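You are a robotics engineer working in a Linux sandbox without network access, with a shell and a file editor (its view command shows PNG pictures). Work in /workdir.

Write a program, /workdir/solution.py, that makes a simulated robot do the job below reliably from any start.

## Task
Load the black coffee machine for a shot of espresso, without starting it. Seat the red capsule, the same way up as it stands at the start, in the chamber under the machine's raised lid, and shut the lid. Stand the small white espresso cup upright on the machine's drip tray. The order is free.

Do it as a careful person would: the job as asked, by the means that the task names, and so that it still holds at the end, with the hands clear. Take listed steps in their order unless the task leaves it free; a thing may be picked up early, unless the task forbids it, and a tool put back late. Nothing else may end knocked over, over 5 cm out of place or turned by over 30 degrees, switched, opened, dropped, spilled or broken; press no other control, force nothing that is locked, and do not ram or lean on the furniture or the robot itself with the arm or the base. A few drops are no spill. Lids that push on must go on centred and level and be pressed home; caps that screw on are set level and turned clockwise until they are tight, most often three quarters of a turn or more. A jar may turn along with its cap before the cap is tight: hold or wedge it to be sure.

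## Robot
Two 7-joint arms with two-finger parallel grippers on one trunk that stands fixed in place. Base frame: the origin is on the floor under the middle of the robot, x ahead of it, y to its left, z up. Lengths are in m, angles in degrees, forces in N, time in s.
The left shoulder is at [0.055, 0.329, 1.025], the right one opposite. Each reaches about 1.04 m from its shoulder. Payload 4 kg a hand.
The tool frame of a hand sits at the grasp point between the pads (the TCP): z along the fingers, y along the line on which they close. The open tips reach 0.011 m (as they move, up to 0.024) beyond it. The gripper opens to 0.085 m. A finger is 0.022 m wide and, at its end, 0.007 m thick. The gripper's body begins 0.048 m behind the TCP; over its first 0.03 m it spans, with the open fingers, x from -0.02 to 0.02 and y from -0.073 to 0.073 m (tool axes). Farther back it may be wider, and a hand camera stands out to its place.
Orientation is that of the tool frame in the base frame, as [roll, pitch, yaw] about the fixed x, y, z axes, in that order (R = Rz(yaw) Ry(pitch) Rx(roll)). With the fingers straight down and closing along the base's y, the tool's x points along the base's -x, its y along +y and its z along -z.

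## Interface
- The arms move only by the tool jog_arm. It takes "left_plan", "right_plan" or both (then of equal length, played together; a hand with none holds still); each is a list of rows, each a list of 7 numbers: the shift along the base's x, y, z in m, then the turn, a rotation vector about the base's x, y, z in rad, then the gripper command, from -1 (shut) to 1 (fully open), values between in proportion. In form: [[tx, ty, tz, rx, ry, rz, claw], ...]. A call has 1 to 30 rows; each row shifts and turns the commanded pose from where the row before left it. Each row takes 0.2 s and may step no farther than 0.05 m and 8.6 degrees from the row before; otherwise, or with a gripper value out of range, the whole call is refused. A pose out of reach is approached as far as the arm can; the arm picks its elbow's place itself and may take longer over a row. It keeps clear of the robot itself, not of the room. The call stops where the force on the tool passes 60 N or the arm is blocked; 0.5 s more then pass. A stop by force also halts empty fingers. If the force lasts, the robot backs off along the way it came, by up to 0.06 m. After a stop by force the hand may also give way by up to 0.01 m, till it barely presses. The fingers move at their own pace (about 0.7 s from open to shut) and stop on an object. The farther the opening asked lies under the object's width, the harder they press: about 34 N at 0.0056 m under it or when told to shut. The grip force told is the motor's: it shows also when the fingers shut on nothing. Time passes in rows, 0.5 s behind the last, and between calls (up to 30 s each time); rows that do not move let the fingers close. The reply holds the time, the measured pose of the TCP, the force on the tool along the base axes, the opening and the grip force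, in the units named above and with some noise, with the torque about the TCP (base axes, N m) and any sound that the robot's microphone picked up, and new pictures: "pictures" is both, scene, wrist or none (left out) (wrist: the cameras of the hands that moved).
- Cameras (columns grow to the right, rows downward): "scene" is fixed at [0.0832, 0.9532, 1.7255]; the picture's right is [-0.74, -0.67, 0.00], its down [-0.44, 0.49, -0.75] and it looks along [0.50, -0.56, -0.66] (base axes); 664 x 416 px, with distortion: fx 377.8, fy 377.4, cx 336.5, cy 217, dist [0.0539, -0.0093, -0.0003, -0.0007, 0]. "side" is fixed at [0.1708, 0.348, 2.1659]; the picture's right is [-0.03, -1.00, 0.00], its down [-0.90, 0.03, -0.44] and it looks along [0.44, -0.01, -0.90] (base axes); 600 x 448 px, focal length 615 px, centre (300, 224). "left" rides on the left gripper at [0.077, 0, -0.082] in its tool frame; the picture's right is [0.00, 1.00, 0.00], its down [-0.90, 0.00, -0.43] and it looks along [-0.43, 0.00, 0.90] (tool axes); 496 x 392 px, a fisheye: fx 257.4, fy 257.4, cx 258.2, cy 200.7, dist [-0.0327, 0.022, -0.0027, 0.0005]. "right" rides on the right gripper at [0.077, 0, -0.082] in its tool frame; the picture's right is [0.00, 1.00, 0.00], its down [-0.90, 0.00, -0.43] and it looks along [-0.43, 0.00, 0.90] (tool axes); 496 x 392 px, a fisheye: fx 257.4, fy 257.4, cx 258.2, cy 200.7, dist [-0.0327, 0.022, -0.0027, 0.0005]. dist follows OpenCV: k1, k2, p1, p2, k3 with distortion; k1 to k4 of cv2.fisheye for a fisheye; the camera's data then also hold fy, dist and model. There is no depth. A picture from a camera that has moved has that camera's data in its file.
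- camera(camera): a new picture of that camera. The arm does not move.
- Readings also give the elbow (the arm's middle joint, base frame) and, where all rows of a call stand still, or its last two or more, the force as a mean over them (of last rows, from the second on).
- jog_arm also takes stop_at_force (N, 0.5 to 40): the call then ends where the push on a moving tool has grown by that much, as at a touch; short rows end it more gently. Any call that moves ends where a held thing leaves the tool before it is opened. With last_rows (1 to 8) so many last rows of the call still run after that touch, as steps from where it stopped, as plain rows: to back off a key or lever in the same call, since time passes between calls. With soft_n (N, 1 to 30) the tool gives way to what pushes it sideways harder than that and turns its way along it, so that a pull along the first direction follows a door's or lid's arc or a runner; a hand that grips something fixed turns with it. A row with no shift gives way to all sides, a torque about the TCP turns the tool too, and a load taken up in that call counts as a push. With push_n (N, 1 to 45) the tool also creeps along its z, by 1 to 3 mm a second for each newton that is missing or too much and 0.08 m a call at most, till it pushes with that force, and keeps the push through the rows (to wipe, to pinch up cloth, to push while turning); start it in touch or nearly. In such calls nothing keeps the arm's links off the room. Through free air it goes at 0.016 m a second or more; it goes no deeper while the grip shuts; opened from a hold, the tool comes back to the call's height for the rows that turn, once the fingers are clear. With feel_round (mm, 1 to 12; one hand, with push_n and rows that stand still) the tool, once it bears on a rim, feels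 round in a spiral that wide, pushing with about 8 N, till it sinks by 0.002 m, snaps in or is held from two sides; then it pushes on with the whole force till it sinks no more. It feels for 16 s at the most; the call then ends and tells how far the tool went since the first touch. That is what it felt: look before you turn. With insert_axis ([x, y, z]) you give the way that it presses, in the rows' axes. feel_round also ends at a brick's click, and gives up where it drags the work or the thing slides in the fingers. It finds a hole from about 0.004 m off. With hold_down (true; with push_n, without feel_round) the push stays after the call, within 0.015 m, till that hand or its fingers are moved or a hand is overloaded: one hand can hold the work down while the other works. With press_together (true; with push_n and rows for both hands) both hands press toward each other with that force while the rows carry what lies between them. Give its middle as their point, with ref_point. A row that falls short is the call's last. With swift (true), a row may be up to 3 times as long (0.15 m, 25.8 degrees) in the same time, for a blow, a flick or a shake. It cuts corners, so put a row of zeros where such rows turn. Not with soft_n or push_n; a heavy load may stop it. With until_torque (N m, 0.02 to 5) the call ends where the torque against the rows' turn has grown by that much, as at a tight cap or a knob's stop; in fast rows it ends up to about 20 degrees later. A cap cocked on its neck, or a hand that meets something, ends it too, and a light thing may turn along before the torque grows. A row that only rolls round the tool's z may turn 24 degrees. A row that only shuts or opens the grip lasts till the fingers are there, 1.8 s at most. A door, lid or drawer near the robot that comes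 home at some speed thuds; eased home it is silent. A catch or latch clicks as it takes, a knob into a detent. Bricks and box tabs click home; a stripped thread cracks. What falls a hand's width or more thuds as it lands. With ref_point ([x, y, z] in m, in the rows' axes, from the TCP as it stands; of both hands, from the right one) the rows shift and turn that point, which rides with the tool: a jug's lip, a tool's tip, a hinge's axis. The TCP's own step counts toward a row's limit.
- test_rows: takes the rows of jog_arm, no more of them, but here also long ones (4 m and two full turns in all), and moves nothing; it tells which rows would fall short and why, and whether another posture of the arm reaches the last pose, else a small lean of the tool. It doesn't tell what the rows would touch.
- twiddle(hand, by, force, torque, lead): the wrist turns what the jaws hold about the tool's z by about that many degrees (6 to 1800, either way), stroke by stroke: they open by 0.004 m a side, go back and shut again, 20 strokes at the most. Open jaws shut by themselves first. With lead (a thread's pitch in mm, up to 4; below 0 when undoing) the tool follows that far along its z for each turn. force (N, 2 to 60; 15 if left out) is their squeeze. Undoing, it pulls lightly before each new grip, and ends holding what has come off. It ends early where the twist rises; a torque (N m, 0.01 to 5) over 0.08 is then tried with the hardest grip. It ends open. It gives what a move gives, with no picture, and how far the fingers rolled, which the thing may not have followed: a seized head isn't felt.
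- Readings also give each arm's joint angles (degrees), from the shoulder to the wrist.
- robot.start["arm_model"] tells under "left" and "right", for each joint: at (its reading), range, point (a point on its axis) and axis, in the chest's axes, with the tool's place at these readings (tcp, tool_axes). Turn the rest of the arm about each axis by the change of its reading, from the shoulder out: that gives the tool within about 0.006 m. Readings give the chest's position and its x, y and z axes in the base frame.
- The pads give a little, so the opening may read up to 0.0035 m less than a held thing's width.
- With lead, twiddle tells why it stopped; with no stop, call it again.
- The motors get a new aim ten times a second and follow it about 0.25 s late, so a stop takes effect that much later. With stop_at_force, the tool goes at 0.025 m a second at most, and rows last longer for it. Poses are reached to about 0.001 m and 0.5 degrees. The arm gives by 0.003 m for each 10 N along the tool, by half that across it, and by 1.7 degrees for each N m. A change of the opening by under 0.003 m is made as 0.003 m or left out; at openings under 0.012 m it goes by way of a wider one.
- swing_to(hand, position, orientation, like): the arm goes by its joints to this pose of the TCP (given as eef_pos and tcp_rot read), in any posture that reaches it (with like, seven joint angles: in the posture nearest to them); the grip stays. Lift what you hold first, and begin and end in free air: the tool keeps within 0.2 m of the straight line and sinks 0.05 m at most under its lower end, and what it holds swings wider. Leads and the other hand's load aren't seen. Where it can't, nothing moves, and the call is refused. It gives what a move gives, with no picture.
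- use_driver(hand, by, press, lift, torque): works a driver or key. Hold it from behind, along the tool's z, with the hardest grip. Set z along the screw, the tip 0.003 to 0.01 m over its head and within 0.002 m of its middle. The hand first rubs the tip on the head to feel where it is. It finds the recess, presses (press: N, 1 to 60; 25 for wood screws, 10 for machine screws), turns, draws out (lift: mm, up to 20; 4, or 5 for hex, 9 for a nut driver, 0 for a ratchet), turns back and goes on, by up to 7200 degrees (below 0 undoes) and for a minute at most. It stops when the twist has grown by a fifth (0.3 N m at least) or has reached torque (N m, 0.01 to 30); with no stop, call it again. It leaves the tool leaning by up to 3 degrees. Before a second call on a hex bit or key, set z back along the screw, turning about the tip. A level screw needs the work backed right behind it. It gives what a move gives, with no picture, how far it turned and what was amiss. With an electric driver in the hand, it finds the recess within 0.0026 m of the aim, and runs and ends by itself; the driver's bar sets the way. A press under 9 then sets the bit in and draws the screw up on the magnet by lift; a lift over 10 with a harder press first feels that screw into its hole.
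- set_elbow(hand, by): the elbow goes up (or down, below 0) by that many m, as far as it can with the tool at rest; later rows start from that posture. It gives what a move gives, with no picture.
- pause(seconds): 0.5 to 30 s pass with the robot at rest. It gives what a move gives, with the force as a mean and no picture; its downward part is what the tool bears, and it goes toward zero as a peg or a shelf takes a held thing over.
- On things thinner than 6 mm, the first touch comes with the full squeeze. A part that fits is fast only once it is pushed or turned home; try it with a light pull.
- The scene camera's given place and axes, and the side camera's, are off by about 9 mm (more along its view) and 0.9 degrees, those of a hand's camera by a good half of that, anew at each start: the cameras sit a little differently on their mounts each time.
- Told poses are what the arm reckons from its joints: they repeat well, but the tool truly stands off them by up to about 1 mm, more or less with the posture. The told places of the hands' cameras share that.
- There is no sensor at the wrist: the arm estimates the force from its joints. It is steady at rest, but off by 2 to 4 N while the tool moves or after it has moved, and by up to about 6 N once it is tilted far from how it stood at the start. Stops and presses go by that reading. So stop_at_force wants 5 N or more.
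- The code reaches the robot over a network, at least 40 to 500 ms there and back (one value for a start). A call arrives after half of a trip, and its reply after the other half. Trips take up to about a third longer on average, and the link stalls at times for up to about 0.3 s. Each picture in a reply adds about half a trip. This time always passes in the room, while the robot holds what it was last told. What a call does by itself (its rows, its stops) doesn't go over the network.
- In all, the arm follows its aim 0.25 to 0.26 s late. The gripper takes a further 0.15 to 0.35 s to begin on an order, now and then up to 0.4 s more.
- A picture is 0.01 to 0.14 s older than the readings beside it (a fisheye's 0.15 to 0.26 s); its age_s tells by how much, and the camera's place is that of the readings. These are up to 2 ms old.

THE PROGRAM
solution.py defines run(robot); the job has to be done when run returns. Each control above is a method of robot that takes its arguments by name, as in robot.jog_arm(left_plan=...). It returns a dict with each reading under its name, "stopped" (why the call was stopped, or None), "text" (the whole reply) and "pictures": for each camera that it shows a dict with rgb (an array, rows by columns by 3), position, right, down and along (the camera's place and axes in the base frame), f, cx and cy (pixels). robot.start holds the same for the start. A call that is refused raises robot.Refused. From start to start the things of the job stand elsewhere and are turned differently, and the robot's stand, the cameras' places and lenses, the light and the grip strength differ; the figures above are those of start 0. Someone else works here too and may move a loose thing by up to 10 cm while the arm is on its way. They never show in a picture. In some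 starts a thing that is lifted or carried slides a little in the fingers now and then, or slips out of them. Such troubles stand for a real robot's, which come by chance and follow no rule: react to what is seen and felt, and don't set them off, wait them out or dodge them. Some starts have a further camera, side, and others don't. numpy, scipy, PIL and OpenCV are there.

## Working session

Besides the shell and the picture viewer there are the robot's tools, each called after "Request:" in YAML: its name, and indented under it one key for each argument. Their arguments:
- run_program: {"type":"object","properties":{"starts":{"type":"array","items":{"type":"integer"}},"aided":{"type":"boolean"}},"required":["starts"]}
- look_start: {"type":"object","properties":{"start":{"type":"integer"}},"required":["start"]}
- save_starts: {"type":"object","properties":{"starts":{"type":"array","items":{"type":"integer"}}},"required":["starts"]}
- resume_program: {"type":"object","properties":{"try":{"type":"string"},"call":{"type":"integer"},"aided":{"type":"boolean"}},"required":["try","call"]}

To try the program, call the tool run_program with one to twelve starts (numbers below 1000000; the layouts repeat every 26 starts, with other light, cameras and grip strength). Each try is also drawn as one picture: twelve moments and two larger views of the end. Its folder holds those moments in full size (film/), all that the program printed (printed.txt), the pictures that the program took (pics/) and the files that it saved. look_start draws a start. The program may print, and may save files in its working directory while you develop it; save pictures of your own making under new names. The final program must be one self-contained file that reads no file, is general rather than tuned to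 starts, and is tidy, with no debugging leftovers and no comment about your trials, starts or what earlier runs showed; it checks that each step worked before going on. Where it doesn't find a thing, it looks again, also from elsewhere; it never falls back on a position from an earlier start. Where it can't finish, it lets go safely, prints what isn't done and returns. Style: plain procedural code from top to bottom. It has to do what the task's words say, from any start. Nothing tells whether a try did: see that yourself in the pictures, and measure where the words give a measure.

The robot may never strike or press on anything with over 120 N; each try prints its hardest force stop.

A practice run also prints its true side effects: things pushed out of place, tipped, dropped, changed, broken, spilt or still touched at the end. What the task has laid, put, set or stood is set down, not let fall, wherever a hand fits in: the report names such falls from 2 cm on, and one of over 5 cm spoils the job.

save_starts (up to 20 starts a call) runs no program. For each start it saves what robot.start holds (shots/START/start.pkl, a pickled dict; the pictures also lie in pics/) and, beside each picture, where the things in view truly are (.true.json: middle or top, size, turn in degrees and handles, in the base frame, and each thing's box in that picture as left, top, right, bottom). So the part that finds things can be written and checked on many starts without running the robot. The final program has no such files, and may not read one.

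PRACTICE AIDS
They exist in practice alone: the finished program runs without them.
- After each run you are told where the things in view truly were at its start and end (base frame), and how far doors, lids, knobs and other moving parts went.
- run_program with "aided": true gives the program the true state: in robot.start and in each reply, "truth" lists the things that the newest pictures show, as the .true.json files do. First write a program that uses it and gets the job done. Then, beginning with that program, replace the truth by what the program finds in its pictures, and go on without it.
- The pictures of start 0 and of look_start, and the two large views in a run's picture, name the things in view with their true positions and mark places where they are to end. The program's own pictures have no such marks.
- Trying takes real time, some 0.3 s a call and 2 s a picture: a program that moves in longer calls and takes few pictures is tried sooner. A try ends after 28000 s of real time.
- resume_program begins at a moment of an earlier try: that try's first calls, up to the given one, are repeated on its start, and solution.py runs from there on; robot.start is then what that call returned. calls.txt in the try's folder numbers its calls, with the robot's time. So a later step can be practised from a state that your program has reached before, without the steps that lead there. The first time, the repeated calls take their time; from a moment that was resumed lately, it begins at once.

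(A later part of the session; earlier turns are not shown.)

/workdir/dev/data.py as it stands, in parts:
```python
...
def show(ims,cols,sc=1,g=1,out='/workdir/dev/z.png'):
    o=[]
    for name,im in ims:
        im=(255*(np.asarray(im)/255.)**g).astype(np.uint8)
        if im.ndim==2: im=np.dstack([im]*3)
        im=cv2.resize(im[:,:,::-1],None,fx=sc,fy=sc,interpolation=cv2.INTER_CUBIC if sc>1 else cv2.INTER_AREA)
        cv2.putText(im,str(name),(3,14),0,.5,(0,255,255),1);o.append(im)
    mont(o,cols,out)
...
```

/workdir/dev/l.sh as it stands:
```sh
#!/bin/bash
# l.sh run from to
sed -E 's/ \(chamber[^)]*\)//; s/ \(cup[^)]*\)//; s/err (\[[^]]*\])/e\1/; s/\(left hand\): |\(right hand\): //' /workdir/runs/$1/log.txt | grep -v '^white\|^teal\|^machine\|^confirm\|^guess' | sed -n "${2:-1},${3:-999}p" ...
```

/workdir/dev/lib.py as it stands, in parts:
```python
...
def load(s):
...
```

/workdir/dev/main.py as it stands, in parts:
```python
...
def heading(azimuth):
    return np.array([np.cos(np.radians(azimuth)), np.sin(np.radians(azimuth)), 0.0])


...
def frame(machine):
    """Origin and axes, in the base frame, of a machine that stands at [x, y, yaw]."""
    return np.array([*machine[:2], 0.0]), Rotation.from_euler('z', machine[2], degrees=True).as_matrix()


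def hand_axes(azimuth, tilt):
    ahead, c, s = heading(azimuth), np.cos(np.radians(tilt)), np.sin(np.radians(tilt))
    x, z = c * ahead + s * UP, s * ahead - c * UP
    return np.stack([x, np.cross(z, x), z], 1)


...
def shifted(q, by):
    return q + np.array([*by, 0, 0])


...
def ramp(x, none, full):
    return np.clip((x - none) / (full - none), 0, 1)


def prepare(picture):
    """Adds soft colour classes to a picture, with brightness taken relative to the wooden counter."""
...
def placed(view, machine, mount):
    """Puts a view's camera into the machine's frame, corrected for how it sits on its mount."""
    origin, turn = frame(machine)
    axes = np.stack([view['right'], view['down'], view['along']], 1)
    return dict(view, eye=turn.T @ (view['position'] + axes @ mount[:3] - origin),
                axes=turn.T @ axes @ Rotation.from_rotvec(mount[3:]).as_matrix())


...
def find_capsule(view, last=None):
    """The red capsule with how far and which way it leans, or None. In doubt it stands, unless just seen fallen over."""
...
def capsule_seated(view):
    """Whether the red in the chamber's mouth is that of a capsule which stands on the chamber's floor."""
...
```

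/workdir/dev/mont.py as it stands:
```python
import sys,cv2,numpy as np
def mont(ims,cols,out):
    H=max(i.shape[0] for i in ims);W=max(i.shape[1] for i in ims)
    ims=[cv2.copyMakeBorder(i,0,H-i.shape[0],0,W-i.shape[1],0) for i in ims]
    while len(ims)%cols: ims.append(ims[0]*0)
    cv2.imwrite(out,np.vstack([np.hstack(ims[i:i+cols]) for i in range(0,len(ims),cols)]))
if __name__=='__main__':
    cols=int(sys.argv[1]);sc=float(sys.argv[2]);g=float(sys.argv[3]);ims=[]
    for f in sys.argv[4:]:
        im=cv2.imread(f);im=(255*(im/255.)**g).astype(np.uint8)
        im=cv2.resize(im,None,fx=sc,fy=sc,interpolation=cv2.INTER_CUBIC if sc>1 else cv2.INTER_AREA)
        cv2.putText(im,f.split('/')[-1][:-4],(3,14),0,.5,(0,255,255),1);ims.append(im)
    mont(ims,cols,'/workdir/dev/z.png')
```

View /workdir/runs/022_start109/film.png

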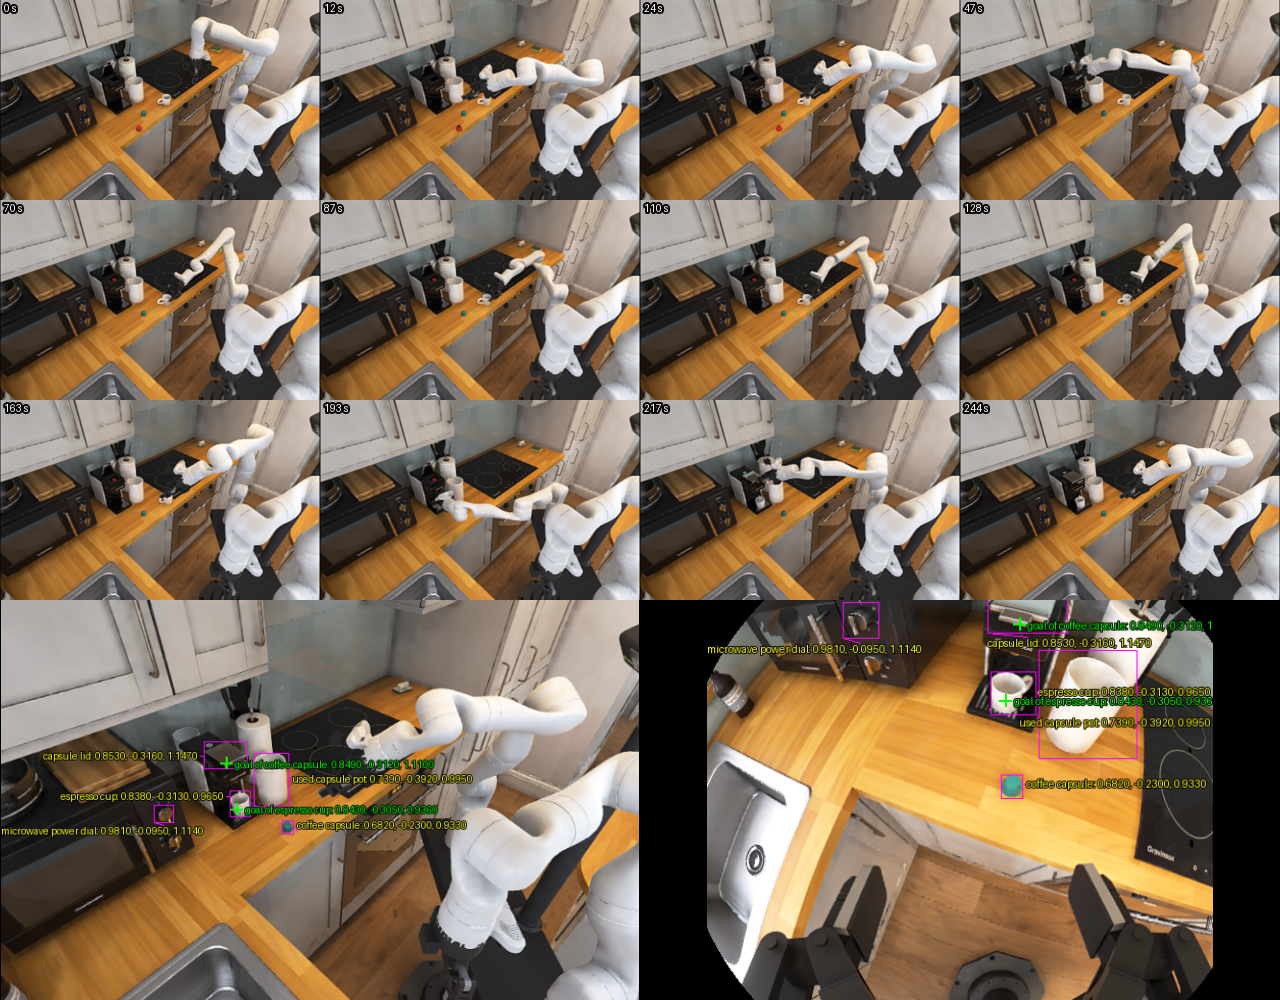

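```bash
cd /workdir; cat dev/data.py | head -50; python3 - <<'EOF'
import pickle,cv2,numpy as np
P=pickle.load(open('runs/022_start114/pics.pkl','rb'))
im=np.hstack([P[i]['pic']['rgb'] for i in (3,4,5)])
cv2.imwrite('dev/z.png',im[:,:,::-1])
EOF
grep -n "" runs/022_start109/calls.txt | sed -n 28,45p | cut -c1-140
```

```text
import pickle,glob,numpy as np,cv2,sys
sys.path.insert(0,'/workdir/dev')
from mont import mont
def runs(pat='00[56]_start*'):
    for f in sorted(glob.glob(f'/workdir/runs/{pat}/log.pkl')):
        p,o,M,h=pickle.load(open(f,'rb'))
        yield f.split('/')[-2],p,o,M,h
def show(ims,cols,sc=1,g=1,out='/workdir/dev/z.png'):
    o=[]
    for name,im in ims:
        im=(255*(np.asarray(im)/255.)**g).astype(np.uint8)
        if im.ndim==2: im=np.dstack([im]*3)
        im=cv2.resize(im[:,:,::-1],None,fx=sc,fy=sc,interpolation=cv2.INTER_CUBIC if sc>1 else cv2.INTER_AREA)
        cv2.putText(im,str(name),(3,14),0,.5,(0,255,255),1);o.append(im)
    mont(o,cols,out)
from scipy.spatial.transform import Rotation
def getrig(p,h):
    o=[]
    for x in p[:3]:
        r=x['reading'];R=Rotation.from_euler('xyz',r[h+'_tcp_rot'],degrees=True).as_matrix();c=x['pic']
        o.append(np.c_[R.T@(c['position']-np.array(r[h+'_eef_pos'])),R.T@np.stack([c['right'],c['down'],c['along']],1)])
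    o=np.mean(o,0);return o[:,0],o[:,1:]
def true_machine(o,M): return np.array([*o[:2],np.degrees(np.arctan2(M[1,0],M[0,0]))])
28:28 54.6 s jog_arm
29:29 57.6 s jog_arm
30:30 57.9 s camera
31:31 58.7 s test_rows
32:32 59.0 s test_rows
33:33 63.8 s jog_arm
34:34 64.1 s camera
35:35 67.5 s jog_arm
36:36 67.8 s camera
37:37 70.2 s jog_arm
38:38 72.2 s jog_arm
39:39 77.0 s jog_arm
40:40 81.4 s jog_arm
41:41 87.0 s jog_arm
42:42 89.0 s jog_arm
43:43 91.0 s jog_arm
44:44 97.3 s jog_arm
45:45 97.6 s camera
```

View /workdir/dev/z.png

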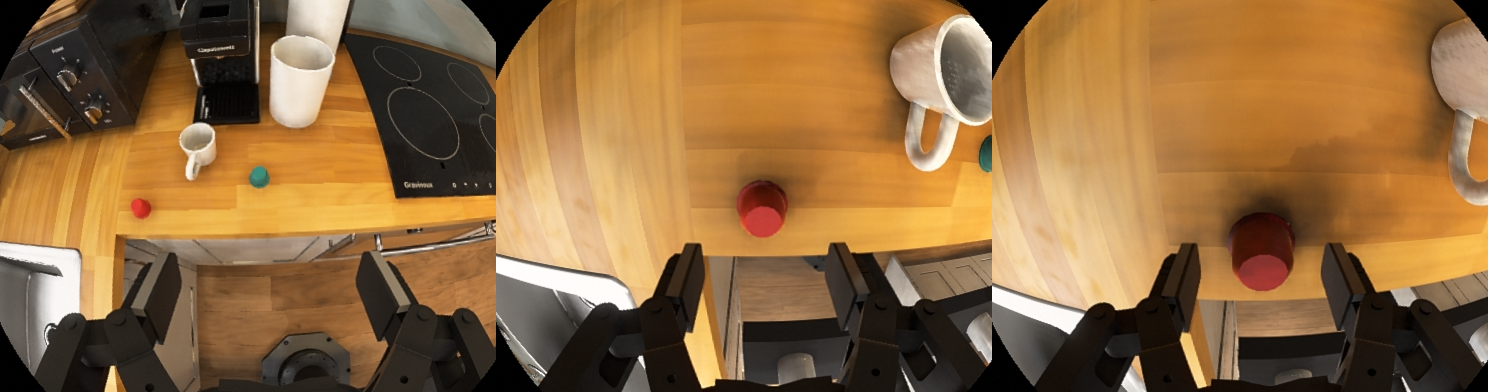

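```bash
cd /workdir; cat > /tmp/t1.py <<'EOF'
import pickle,cv2,numpy as np,glob,sys
sys.path.insert(0,'/workdir/dev')
import main
from data import show
main.LOG=lambda *a:None
P=pickle.load(open('runs/022_start114/pics.pkl','rb'))
rgb=P[5]['pic']['rgb']
for y in range(205,295,8): print(y,[tuple(int(v) for v in rgb[y,x]) for x in (228,240,252,270,295,308)])
ims=[]
for run,i in (('022_start114',5),('022_start114',3),('022_start109',5),('022_start104',5),('022_start108',5),('022_start110',5),('022_start111',5),('022_start119',5)):
    p=pickle.load(open(f'runs/{run}/pics.pkl','rb'))[i]['pic']
    v=main.prepare(p)
    r,g,b=cv2.GaussianBlur(p['rgb'].astype(np.float32)/255,(0,0),0.7).transpose(2,0,1)
    rel=(r-np.maximum(g,b)-np.abs(g-b))/(r+0.06)
    ims+=[(run,p['rgb']),('red',255*v['red']),('rel',255*np.clip(rel/0.6,0,1))]
show(ims,6,0.5)
EOF
python3 /tmp/t1.py
```

```text
205 [(144, 98, 50), (124, 81, 38), (94, 61, 29), (58, 36, 17), (76, 48, 22), (98, 62, 28)]
213 [(137, 93, 49), (103, 68, 34), (64, 42, 21), (29, 4, 0), (51, 32, 17), (88, 57, 29)]
221 [(141, 95, 49), (85, 55, 28), (31, 10, 6), (44, 10, 3), (44, 24, 13), (83, 53, 28)]
229 [(131, 88, 47), (50, 24, 17), (52, 14, 2), (60, 15, 4), (58, 16, 10), (73, 48, 27)]
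237 [(123, 85, 49), (74, 38, 30), (62, 19, 5), (64, 19, 6), (73, 31, 16), (75, 50, 29)]
245 [(135, 93, 51), (95, 47, 33), (65, 20, 5), (69, 19, 7), (72, 25, 10), (100, 65, 32)]
253 [(164, 115, 63), (93, 40, 24), (66, 20, 6), (72, 16, 6), (76, 26, 11), (147, 99, 46)]
261 [(170, 119, 65), (99, 51, 19), (98, 31, 21), (134, 50, 46), (70, 22, 10), (173, 117, 54)]
269 [(183, 129, 70), (149, 89, 44), (130, 50, 46), (152, 54, 48), (110, 35, 23), (190, 130, 61)]
277 [(190, 133, 70), (186, 130, 67), (149, 53, 50), (159, 55, 50), (163, 97, 51), (202, 141, 68)]
285 [(200, 139, 71), (199, 139, 71), (200, 118, 73), (165, 56, 50), (193, 136, 66), (200, 141, 68)]
293 [(205, 143, 72), (204, 144, 72), (203, 141, 71), (200, 138, 69), (201, 143, 68), (205, 146, 71)]
```

View /workdir/dev/z.png

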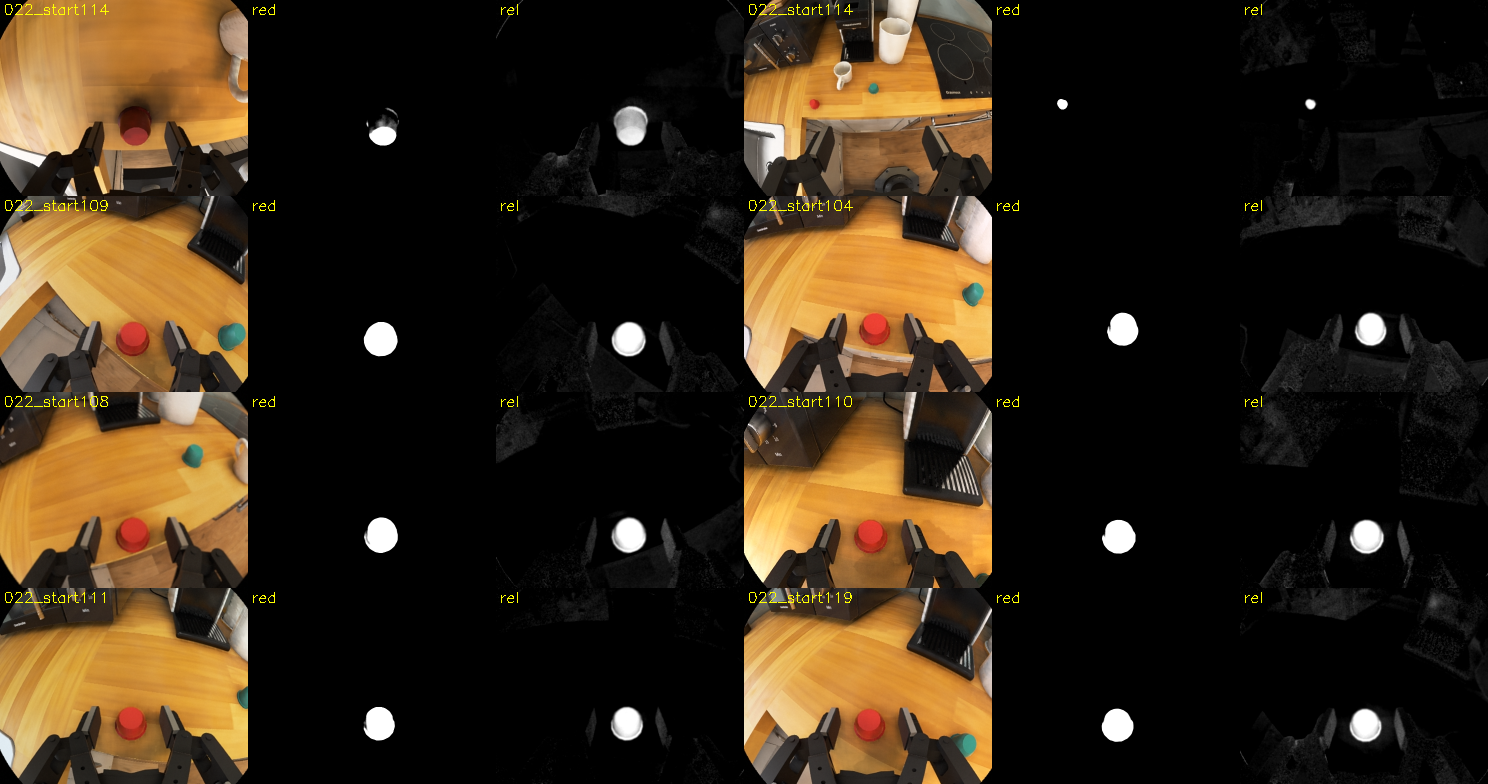

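```bash
cd /workdir; cat > /tmp/t2.py <<'EOF'
import pickle,cv2,numpy as np,glob,sys
sys.path.insert(0,'/workdir/dev')
import main
from multiprocessing import Pool
last=[]
main.LOG=lambda *a:last.append(a)
def one(f):
    out=[]
    P=pickle.load(open(f,'rb'))
    prev=None
    for i,p in enumerate(P):
        if i>40: break
        if p['tag'] not in('survey','look_for','seat_capsule','capsule_in_chamber'): continue
        v=main.placed(main.prepare(p['pic']),p['machine'],p['mount'])
        r,g,b=cv2.GaussianBlur(p['pic']['rgb'].astype(np.float32)/255,(0,0),0.7).transpose(2,0,1)
        ex=r-np.maximum(g,b)-np.abs(g-b)
        row=[]
        for red in (v['red'],main.ramp(ex/(r+0.06),.17,.27),main.ramp(ex/(r+0.15),.15,.25),main.ramp(ex/(r+0.1),.19,.29)):
            w=dict(v,red=red); last.clear()
            if p['tag'] in('survey','look_for'):
                c=main.find_capsule(w)
                row.append((last[0][1][0],*last[0][1][1][:2],last[0][1][2],last[0][2][0]-last[0][3]) if last else None)
            else:
                main.capsule_seated(w); row.append((last[0][1],) if last else None)
        t=[t for t in p['truth'] if t[0]=='capsule']
        out.append((f.split('/')[-2],i,p['tag'],row,t))
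    return out
if __name__=='__main__':
    F=sorted(glob.glob('runs/*/pics.pkl'))
    print(len(F))
    R=sum(Pool(8).map(one,F),[])
    pickle.dump(R,open('/tmp/R.pkl','wb'))
EOF
nproc; time python3 /tmp/t2.py; python3 - <<'EOF'
import pickle,numpy as np
R=pickle.load(open('/tmp/R.pkl','rb'))
for k in range(4):
    S=[r[3][k][0] for r in R if r[2]=='seat_capsule' and r[3][k]]
    A=[r for r in R if r[2] in('survey','look_for') and r[3][0] and r[3][0][0]>.65 and r[3][0][3]==0]
    sc=np.array([r[3][k][0] if r[3][k] else 0 for r in A]); mg=np.array([r[3][k][4] if r[3][k] else 0 for r in A])
    E=np.array([np.array(r[3][k][1:3])-r[4][0][1][:2] for r in A if r[4] and r[3][k]])*1000
    E=E[np.abs(E).max(1)<20]
    print(k,'seated',len(S),np.round(np.percentile(S,[0,10,50]),2),'upright n',len(A),np.round(np.percentile(sc,[0,2,10,50]),2),'margin',np.round(np.percentile(mg,[0,2,10,50]),2),'lean flips',sum(1 for r in A if r[3][k] and r[3][k][3]!=0),'err',E.mean(0).round(2),E.std(0).round(2))
for r in R:
    ok=[(x[0]>.65,x[3] if len(x)>1 and x[0]>.65 else 0) if x else (False,0) for x in r[3]]
    if len(set(ok))>1: print(r[0],r[1],r[2],[(round(x[0],2),x[3] if len(x)>1 else '') if x else None for x in r[3]],[t[3] for t in r[4]])
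EOF
```

```text
2
42
0 seated 27 [0.89 0.9  0.93] upright n 224 [0.86 0.88 0.9  0.99] margin [0.   0.01 0.04 0.12] lean flips 0 err [0.23 1.46] [3.9  2.53]
1 seated 27 [0.51 0.51 0.6 ] upright n 224 [0.87 0.9  0.92 1.  ] margin [-0.04 -0.03  0.02  0.14] lean flips 17 err [1.26 0.64] [2.43 1.94]
2 seated 27 [0.54 0.61 0.66] upright n 224 [0.87 0.9  0.92 1.  ] margin [-0.03 -0.01  0.02  0.14] lean flips 13 err [1.04 0.86] [2.65 2.17]
3 seated 27 [0.54 0.6  0.65] upright n 224 [0.85 0.87 0.91 0.98] margin [-0.02 -0.    0.01  0.12] lean flips 8 err [0.85 1.11] [3.08 2.38]
011_start0 13 seat_capsule [(0.93, ''), (0.61, ''), (0.66, ''), (0.64, '')] [0]
011_start6 13 seat_capsule [(0.91, ''), (0.65, ''), (0.7, ''), (0.69, '')] [0]
015_start3 9 survey [(0.94, 100), (0.91, 100), (0.91, 100), (0.9, 0)] [100]
015_start9 21 survey [(0.94, 100), (0.93, 0), (0.94, 0), (0.95, 0)] [100]
017_start9 6 survey [(0.92, 180), (0.93, 180), (0.93, 180), (0.91, 0)] []
018_start11 9 look_for [(0.88, 0), (0.95, 100), (0.94, 100), (0.92, 100)] [100]
018_start11 10 look_for [(0.89, 0), (0.93, 100), (0.92, 100), (0.91, 100)] [100]
018_start11 12 look_for [(0.88, 0), (0.94, 100), (0.93, 100), (0.92, 0)] [100]
018_start11 14 look_for [(0.88, 0), (0.94, 100), (0.93, 100), (0.92, 100)] [100]
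018_start11 16 look_for [(0.87, 0), (0.94, 100), (0.93, 100), (0.92, 100)] [100]
018_start11 18 look_for [(0.88, 0), (0.94, 100), (0.92, 100), (0.9, 100)] [100]
018_start11 19 look_for [(0.89, 0), (0.91, 100), (0.91, 0), (0.91, 0)] [100]
018_start11 21 look_for [(0.88, 0), (0.94, 100), (0.92, 100), (0.91, 0)] [100]
018_start11 23 look_for [(0.88, 0), (0.95, 100), (0.94, 100), (0.93, 100)] [100]
018_start11 24 look_for [(0.78, 100), (0.93, 100), (0.91, 100), (0.91, 0)] [100]
018_start9 7 look_for [(0.91, 0), (0.93, 100), (0.92, 0), (0.91, 0)] [100]
018_start9 9 look_for [(0.9, 0), (0.92, 100), (0.92, 100), (0.91, 0)] [100]
018_start9 14 look_for [(0.91, 0), (0.93, 100), (0.92, 100), (0.91, 0)] [100]
018_start9 16 look_for [(0.89, 0), (0.92, 100), (0.91, 0), (0.91, 0)] [100]
018_start9 21 look_for [(0.91, 0), (0.92, 100), (0.92, 100), (0.92, 0)] [100]
018_start9 23 look_for [(0.89, 0), (0.91, 100), (0.91, 0), (0.91, 0)] [100]
018_start9 26 look_for [(0.89, 0), (0.94, 100), (0.92, 100), (0.91, 100)] [100]
019_start9 6 survey [(0.92, 0), (0.94, 180), (0.94, 180), (0.91, 0)] [180]
019_start9 16 survey [(0.94, 180), (0.94, 180), (0.93, 180), (0.91, 0)] [180]
020_start11 8 seat_capsule [(0.93, ''), (0.51, ''), (0.58, ''), (0.54, '')] [0]
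020_start13 8 seat_capsule [(0.92, ''), (0.61, ''), (0.66, ''), (0.65, '')] [0]
020_start14 8 seat_capsule [(0.92, ''), (0.61, ''), (0.64, ''), (0.64, '')] [0]
020_start16 8 seat_capsule [(0.93, ''), (0.59, ''), (0.64, ''), (0.63, '')] [0]
020_start17 8 seat_capsule [(0.92, ''), (0.51, ''), (0.61, ''), (0.61, '')] [0]
020_start18 8 seat_capsule [(0.96, ''), (0.51, ''), (0.54, ''), (0.54, '')] [0]
020_start2 8 seat_capsule [(0.9, ''), (0.6, ''), (0.65, ''), (0.64, '')] [0]
020_start9 8 seat_capsule [(0.94, ''), (0.59, ''), (0.65, ''), (0.64, '')] [0]
021_start123 8 seat_capsule [(0.9, ''), (0.54, ''), (0.7, ''), (0.62, '')] []
021_start124 8 seat_capsule [(0.91, ''), (0.63, ''), (0.68, ''), (0.67, '')] []
021_start125 8 seat_capsule [(0.91, ''), (0.61, ''), (0.66, ''), (0.65, '')] []
021_start126 8 seat_capsule [(0.93, ''), (0.61, ''), (0.67, ''), (0.67, '')] []
021_start127 8 seat_capsule [(0.93, ''), (0.56, ''), (0.6, ''), (0.6, '')] []
021_start129 8 seat_capsule [(0.93, ''), (0.58, ''), (0.63, ''), (0.62, '')] []
022_start104 8 seat_capsule [(0.94, ''), (0.61, ''), (0.65, ''), (0.63, '')] []
022_start105 8 seat_capsule [(0.92, ''), (0.54, ''), (0.66, ''), (0.65, '')] []
022_start107 11 seat_capsule [(0.9, ''), (0.61, ''), (0.67, ''), (0.66, '')] []
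022_start108 3 survey [(0.94, 0), (0.9, 0), (0.9, 0), (0.87, 100)] []
022_start108 8 seat_capsule [(0.91, ''), (0.6, ''), (0.66, ''), (0.65, '')] []
022_start109 8 seat_capsule [(0.95, ''), (0.52, ''), (0.66, ''), (0.65, '')] []
022_start110 8 seat_capsule [(0.95, ''), (0.57, ''), (0.7, ''), (0.69, '')] []
022_start111 8 seat_capsule [(0.93, ''), (0.63, ''), (0.68, ''), (0.67, '')] []
022_start112 8 seat_capsule [(0.94, ''), (0.51, ''), (0.62, ''), (0.62, '')] []
022_start114 5 look_for [(0.49, 100), (0.98, 0), (0.97, 0), (0.96, 0)] []
022_start114 8 look_for [(0.47, 100), (0.98, 0), (0.97, 0), (0.96, 0)] []
022_start114 11 look_for [(0.49, 100), (0.97, 0), (0.95, 0), (0.95, 0)] []
022_start114 14 look_for [(0.48, 100), (0.98, 0), (0.97, 0), (0.97, 0)] []
022_start114 17 look_for [(0.52, 100), (0.97, 0), (0.96, 0), (0.96, 0)] []
022_start114 21 look_for [(0.5, 100), (0.98, 0), (0.98, 0), (0.96, 0)] []
022_start114 24 look_for [(0.49, 100), (0.98, 0), (0.97, 0), (0.96, 0)] []
022_start114 27 look_for [(0.5, 100), (0.98, 0), (0.97, 0), (0.96, 0)] []
022_start114 30 look_for [(0.51, 100), (0.99, 0), (0.98, 0), (0.97, 0)] []
022_start114 33 look_for [(0.49, 100), (0.97, 0), (0.96, 0), (0.95, 0)] []
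022_start114 37 look_for [(0.49, 100), (0.98, 0), (0.97, 0), (0.96, 0)] []
022_start114 40 look_for [(0.5, 100), (0.98, 0), (0.97, 0), (0.96, 0)] []
022_start119 8 seat_capsule [(0.93, ''), (0.52, ''), (0.66, ''), (0.65, '')] []
022_start128 8 seat_capsule [(0.92, ''), (0.62, ''), (0.75, ''), (0.72, '')] []
real	0m15.654s
user	0m28.456s
sys	0m0.668s
```

```bash
cd /workdir; cat > /tmp/t3.py <<'EOF'
import re,glob,pickle,sys,numpy as np
sys.path.insert(0,'/workdir/dev')
import main
for d in sorted(glob.glob('runs/02[012]*'),key=lambda d:int(d.split('start')[1])%26):
    L=open(d+'/log.txt').read().split('\n')
    P=pickle.load(open(d+'/pics.pkl','rb'))[-1]
    o,M=main.frame(P['machine']); sh=M.T@(np.array([.055,.329 if P['hand']=='left' else -.329,1.025])-o)
    for i,l in enumerate(L):
        if l.startswith('plan cup') and 'None' not in l:
            g=np.array(eval(re.search(r'\((\[[^\]]*\])',l)[1])); h=re.search(r'azimuth=([-\d.]+)',l)[1]
            hov=main.shifted(g,0.05*main.UP-0.02*np.sin(np.radians(g[4]))*main.heading(g[3]))
            dd=np.linalg.norm(hov[:3]-.31*main.hand_axes(*g[3:])[:,2]-sh)
            J=[]
            for m in L[i+1:i+14]:
                if m.startswith('  move'): J.append((m.split()[1][0],eval(re.search(r'(\[[-\d,]+\]) \(',m)[1])))
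            J=J[:4]
            w=g[:3]-sh
            print(int(d.split('start')[1])%26,d[5:],P['hand'][0],g[:2].round(2),'h',h,'az',g[3],'t',g[4],'reach',round(np.degrees(np.arctan2(w[1],w[0]))),'d',round(dd,3),''.join(j[0] for j in J),'j4',[j[1][3] for j in J],'j1',[j[1][0] for j in J])
EOF
python3 /tmp/t3.py
```

```text
0 022_start104 l [-0.18 -0.26] h -39.0 az -4.0 t 66.0 reach -15 d 0.345 TTTT j4 [126, 126, 124, 112] j1 [-138, -137, -134, -167]
1 022_start105 r [-0.14 -0.27] h -9.0 az -44.0 t 66.0 reach 22 d 0.523 TTTT j4 [91, 95, 93, 97] j1 [24, 23, 23, 27]
2 020_start2 l [-0.16 -0.2 ] h -115.5 az 34.5 t 66.0 reach -9 d 0.459 TTTF j4 [103, 105, 103, 119] j1 [-102, -106, -105, -125]
2 020_start2 l [-0.14 -0.13] h -123.0 az 27.0 t 66.0 reach -2 d 0.415 TTTT j4 [112, 112, 110, 117] j1 [-110, -114, -113, -149]
3 022_start107 l [-0.19 -0.26] h 156.0 az -14.0 t 66.0 reach -15 d 0.321 TTTT j4 [130, 129, 127, 117] j1 [-111, -116, -113, -151]
4 022_start108 l [-0.24 -0.16] h -30.0 az 5.0 t 66.0 reach -17 d 0.324 TTTT j4 [132, 132, 130, 120] j1 [89, 77, 83, 13]
5 022_start109 r [-0.2  -0.25] h 66.0 az 86.0 t 66.0 reach 44 d 0.348 TTTF j4 [128, 131, 128, 84] j1 [85, 92, 89, 175]
5 022_start109 r [-0.2  -0.25] h 64.5 az 99.5 t 66.0 reach 44 d 0.415 TTTF j4 [115, 118, 116, 90] j1 [89, 94, 92, 175]
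5 022_start109 r [-0.21 -0.25] h 63.0 az 98.0 t 66.0 reach 43 d 0.406 TTFT j4 [117, 120, 118, 73] j1 [88, 94, 91, 62]
5 022_start109 r [-0.2  -0.27] h 66.0 az 86.0 t 66.0 reach 42 d 0.348 TTTT j4 [127, 130, 127, 55] j1 [-10, -10, -8, 56]
6 022_start110 l [-0.19 -0.23] h -159.0 az -9.0 t 66.0 reach -18 d 0.333 TTTT j4 [127, 128, 125, 119] j1 [-110, -116, -114, -151]
7 022_start111 l [-0.2  -0.14] h -1.5 az -36.5 t 66.0 reach -4 d 0.378 TTTT j4 [119, 120, 119, 120] j1 [-65, -49, -54, 15]
8 022_start112 r [-0.17 -0.26] h 157.5 az -2.5 t 66.0 reach 39 d 0.36 TTFT j4 [125, 127, 126, 74] j1 [84, 78, 80, 93]
8 022_start112 r [-0.15 -0.27] h 157.5 az -2.5 t 66.0 reach 38 d 0.358 TTTT j4 [126, 127, 126, 74] j1 [81, 75, 77, 62]
9 020_start9 l [-0.11 -0.25] h -19.5 az 15.5 t 66.0 reach -17 d 0.484 TTTT j4 [98, 98, 96, 115] j1 [-103, -105, -106, -150]
10 022_start114 l [-0.12  0.04] h 168.0 az -2.0 t 66.0 reach -1 d 0.363 TTTT j4 [122, 122, 119, 119] j1 [-131, -135, -133, -125]
11 020_start11 r [-0.16 -0.19] h -18.0 az 27.0 t 66.0 reach 40 d 0.261 TTTT j4 [143, 143, 140, 80] j1 [40, 16, 10, 29]
12 022_start116 l [-0.13 -0.17] h 120.0 az -30.0 t 66.0 reach -19 d 0.402 TTTT j4 [117, 116, 114, 122] j1 [46, 45, 46, 49]
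13 020_start13 r [-0.23 -0.28] h 49.5 az 14.5 t 66.0 reach 42 d 0.251 TTTT j4 [144, 145, 142, 85] j1 [34, 4, 0, 10]
14 020_start14 r [-0.21 -0.21] h 15.0 az 60.0 t 66.0 reach 47 d 0.25 TFT j4 [144, 145, 144] j1 [138, 155, 151]
14 020_start14 r [-0.21 -0.2 ] h 19.5 az -0.5 t 25.0 reach 48 d 0.508 TTTT j4 [95, 101, 96, 103] j1 [159, 158, 156, 149]
14 020_start14 r [-0.21 -0.18] h 36.0 az 1.0 t 66.0 reach 49 d 0.408 TTTT j4 [116, 117, 116, 87] j1 [74, 71, 72, 52]
15 022_start119 r [-0.1  -0.26] h -30.0 az -10.0 t 66.0 reach 25 d 0.329 TTTT j4 [130, 132, 130, 83] j1 [41, 35, 38, 43]
16 020_start16 l [-0.21 -0.16] h 4.5 az -30.5 t 66.0 reach -16 d 0.318 TTTT j4 [133, 134, 131, 120] j1 [125, 133, 130, 149]
17 020_start17 l [-0.17 -0.17] h -148.5 az 1.5 t 66.0 reach -11 d 0.343 TTTT j4 [125, 126, 123, 119] j1 [-106, -110, -108, -141]
18 020_start18 r [-0.17 -0.2 ] h -133.5 az 26.5 t 66.0 reach 41 d 0.256 TTTT j4 [144, 144, 141, 84] j1 [52, 17, 15, 31]
19 021_start123 l [-0.23 -0.24] h 109.5 az -40.5 t 66.0 reach -20 d 0.329 TTTT j4 [129, 130, 128, 121] j1 [-27, -6, -7, 14]
20 021_start124 r [-0.11 -0.25] h -145.5 az 4.5 t 66.0 reach 31 d 0.311 TTTT j4 [135, 135, 134, 85] j1 [71, 65, 67, 59]
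21 021_start125 l [-0.25 -0.11] h -82.5 az -37.5 t 66.0 reach -17 d 0.307 TTTT j4 [132, 133, 131, 119] j1 [-134, -139, -135, -129]
22 021_start126 l [-0.14 -0.24] h 73.5 az 28.5 t 66.0 reach -25 d 0.58 TTTT j4 [78, 80, 78, 121] j1 [77, 75, 76, 60]
23 021_start127 r [-0.15 -0.17] h 118.5 az 73.5 t 66.0 reach 45 d 0.355 TTTT j4 [126, 126, 124, 78] j1 [-1, -1, -1, 63]
24 022_start128 l [-0.1  -0.28] h -12.0 az 23.0 t 66.0 reach -19 d 0.539 TTTT j4 [87, 87, 86, 116] j1 [30, 29, 29, -59]
25 021_start129 l [-0.11 -0.28] h -177.0 az -17.0 t 66.0 reach -26 d 0.455 TTTT j4 [105, 104, 102, 119] j1 [30, 23, 25, -13]
```

```bash
cd /workdir; dev/l.sh 022_start108 1 200 | grep -v '  look\|  grip' | tail -22 | head -14| cut -c1-175; grep '^machine' runs/022_start108/log.txt | tail -1; echo; dev/l.sh 022_start107 1 200 | grep -v '  look\|  grip' | sed -n 8,22p | cut -c1-175
```

```text
  move True [-0.015,0.001,1.005,-12.0,66.0] e[-1.1,-0.9,-0.5,0.0,0.0]  [11,39,28,100,48,-38,-49] (-0.2 -0.2 0.0) 0.0593 70.6 
  move False [-0.015,0.001,0.985,-12.0,66.0] e[0.2,0.0,6.9,0.0,0.1] 10 the force on the tool changed by as muc [10,41,28,100,46,-39,-47] (1.8 -1.5 1.6) 0.0593 73.2 
  move True [-0.122,0.0,1.036,-12.051,66.0] e[-0.5,-0.2,0.0,0.1,0.2]  [13,25,31,118,47,-41,-41] (1.8 -0.3 1.3) 0.078 77.7 
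cup [-0.009,0.0014,0.936] 0.8333
  move True [-0.087,0.0,1.294,-0.017,66.0] e[0.3,-0.2,-0.2,-0.3,0.0]  [41,13,55,84,139,-25,-148] (0.2 -1.3 2.3) 0.0 83.7 
  move True [0.017,0.0,1.294,-0.017,66.0] e[-0.0,0.6,-1.2,0.1,0.0]  [26,30,51,63,128,-34,-148] (0.3 -0.7 1.9) 0.0 85.9 
  move True [-0.063,0.0,1.184,-0.017,66.0] e[-0.5,-0.3,1.5,0.2,0.1]  [17,17,23,95,106,-7,-111] (0.5 -0.6 2.0) 0.0 93.2 
  move True [-0.065,0.0,1.184,-0.017,66.0] e[0.9,0.7,0.2,0.2,0.1]  [16,17,22,95,105,-6,-109] (0.0 -1.0 1.8) 0.0 94.0 
  move False [-0.065,0.0,1.155,-0.017,66.0] e[0.8,-13.2,22.7,-1.2,0.3] 10 the force on the tool changed by as muc [8,17,10,96,95,-3,-97] (1.9 -1.0 4.6) 0.0 96.5 
lid 0.0077 False
  move True [-0.065,0.0,1.184,-0.017,66.0] e[-0.4,0.1,0.4,-0.2,0.0]  [16,17,22,95,105,-7,-109] (1.4 -0.1 2.2) 0.0 108.0 
  move False [-0.065,0.0,1.155,-0.017,66.0] e[-0.2,-0.5,18.0,0.6,0.4] 12 the force on the tool changed by as muc [10,17,13,97,77,-3,-80] (2.5 -0.6 3.9) 0.0 111.0 
lid 0.003 True
  move True [-0.065,0.0,1.184,-0.017,66.0] e[0.1,0.3,-0.6,-0.1,0.0]  [-3,17,-4,95,29,2,-29] (0.9 -2.7 1.5) 0.0 129.2 
machine [0.8233,0.3311,0.2426,-0.0043,-0.0038,0.0101,-0.0051,-0.0031,-0.0141] 267 12

plan capsule {place=[-0.1566,0.0992,0.92] lean=0 azimuth=0} ([-0.1677,0.0972,0.951,10.0,57.0] [-0.0113,-0.0007,1.1605,3.4119,57.0] True)
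  move True [-0.184,0.094,1.001,10.0,57.0] e[-0.9,1.3,-1.0,-0.4,0.2]  [-162,-38,-111,117,-116,53,111] (0.1 -1.0 0.3) 0.0603 24.6 
capsule (1.0192 [-0.1562,0.1003,0.92] 0 0) (1.02 0.81) 0.8646
  move True [-0.167,0.098,0.951,10.0,57.0] e[-0.0,-0.7,-0.3,0.1,-0.1]  [-164,-46,-114,117,-125,57,114] (-0.9 -1.5 1.2) 0.0603 27.6 
capsule (0.9913 [-0.1563,0.1006,0.92] 0 0) (0.99 0.71) 0.8627
  move True [-0.168,0.097,0.991,10.0,57.0] e[0.1,-0.2,0.2,0.0,0.0]  [-162,-41,-112,115,-118,52,109] (0.7 -1.0 1.6) 0.0295 31.4 
  move False [-0.061,-0.001,1.183,3.412,57.0] e[-77.4,40.6,-126.0,0.1,0.0] 8 the held thing left the tool; the comman [-156,-33,-112,107,-104,47,97] (-0.1 -1.9 2.8) 0.0265 33.
  move True [-0.36,-0.06,1.21,3.412,45.0] e[-0.8,-0.1,-0.4,0.0,0.1]  [-87,-30,-37,106,-52,68,53] (0.3 -1.6 1.2) 0.0853 38.2 
cup [-0.1883,-0.2601,0.92] 0.8958
capsule (0.9849 [-0.1328,0.0604,0.92] 0 0) (0.98 0.87) 0.908
plan capsule {place=[-0.1328,0.0604,0.92] lean=0 azimuth=0} ([-0.144,0.0584,0.951,10.0,57.0] [-0.0113,-0.0007,1.1605,3.4119,57.0] True)
  move True [-0.16,0.056,1.001,10.0,57.0] e[0.0,0.8,-1.4,-0.0,-0.1]  [-154,-40,-110,116,-118,48,106] (0.7 -0.9 3.0) 0.0603 43.3 
capsule (1.0073 [-0.1328,0.0614,0.92] 0 0) (1.01 0.79) 0.851
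  move True [-0.144,0.059,0.951,10.0,57.0] e[-0.1,-1.1,0.9,-0.0,-0.1]  [-157,-48,-113,116,-127,52,109] (-0.6 -1.2 1.7) 0.0603 46.2 
capsule (0.9925 [-0.1332,0.062,0.92] 0 0) (0.99 0.71) 0.8626
```

```bash
cd /workdir; cat > /tmp/t4.py <<'EOF'
import re,glob,sys,numpy as np
rows=[]
for d in sorted(glob.glob('runs/02[0-9]*')):
    for l in open(d+'/log.txt'):
        m=re.match(r'  move (\w+) (\[[^\]]*\]) err (\[[^\]]*\]) (.*?) ?(\[[-\d,]+\]) \(',l)
        if m:
            g,e,j=eval(m[2]),eval(m[3]),eval(m[5])
            if 'left the tool' in l: continue
            rows.append((d[5:],g,e,j,m[4]))
print(len(rows))
for lo,hi in ((0,4),(4,8),(8,15),(15,25),(25,200)):
    E=np.array([np.hypot(*r[2][:2]) for r in rows if lo<=abs(r[3][5])<hi])
    print(lo,hi,len(E),np.percentile(E,[50,90,100]).round(1))
for r in rows:
    if np.hypot(*r[2][:2])>2.5: print(r[0],r[1],r[2],r[3],r[4][:20])
print('insertion j6',[r[3][5] for r in rows if abs(r[1][2]-1.16)<.002 and r[1][4]==57])
print('insertion j2',[r[3][1] for r in rows if abs(r[1][2]-1.16)<.002 and r[1][4]==57])
print('lid j6',[r[3][5] for r in rows if abs(r[1][2]-1.155)<.002 and r[1][4]==66][::2])
EOF
python3 /tmp/t4.py
```

```text
883
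0 4 35 [ 0.5  1.3 19. ]
4 8 21 [0.6 0.9 1.4]
8 15 25 [0.6 0.9 1. ]
15 25 118 [ 0.5  1.2 19.6]
25 200 684 [ 0.6  1.1 66.1]
020_start14 [-0.212, -0.203, 0.975, 60.0, 66.0] [-1.7, -8.2, 23.4, 0.1, -0.2] [155, -17, 174, 145, 40, -51, -10] 
020_start14 [-0.36, -0.06, 1.21, 20.857, 45.0] [15.4, -12.0, -17.5, -0.0, -2.2] [175, -34, 92, 78, -101, -102, 87] 
022_start108 [-0.065, 0.0, 1.155, -0.017, 66.0] [0.8, -13.2, 22.7, -1.2, 0.3] [8, 17, 10, 96, 95, -3, -97] 10 (left hand): the 
022_start109 [-0.134, 0.001, 1.006, -12.0, 66.0] [-10.6, -36.2, 28.3, 14.0, 0.0] [175, -71, 94, 84, 132, 117, -106] 
022_start109 [-0.123, 0.001, 1.006, -12.0, 66.0] [-51.8, -41.0, 29.1, 17.9, 0.0] [175, -68, 95, 90, -52, -117, 69] 
022_start111 [-0.065, -0.001, 1.155, 3.309, 66.0] [-1.3, 19.0, 15.7, 1.9, 0.2] [-25, 20, -18, 94, -100, 0, 108] 13 (left hand): the 
022_start111 [-0.15, 0.0, 1.21, 3.309, 60.0] [1.1, -19.6, -0.2, -1.6, -0.3] [-69, 22, -79, 96, -127, -24, 143] 
insertion j6 [32, 36, 36, 19, 45, 31, 21, 54, 47, 30, 52, 47, 36, -26, -34, 35, 49, 23, 35, 19, -38, 37, 42, -25, 29, 20]
insertion j2 [32, 39, 43, 26, -40, 33, 27, -46, -42, 34, -47, -44, 44, 30, 39, 34, -42, -29, 42, 26, 43, 44, -40, 29, 25, 26]
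lid j6 [40, 58, 29, -15, 57, 39, -64, 74, 0, 20, 38, -30, 22, -8, -42, 27, 55, -3, 0, 22, -24, 0, 21, 28, 0, 28, 0]
```

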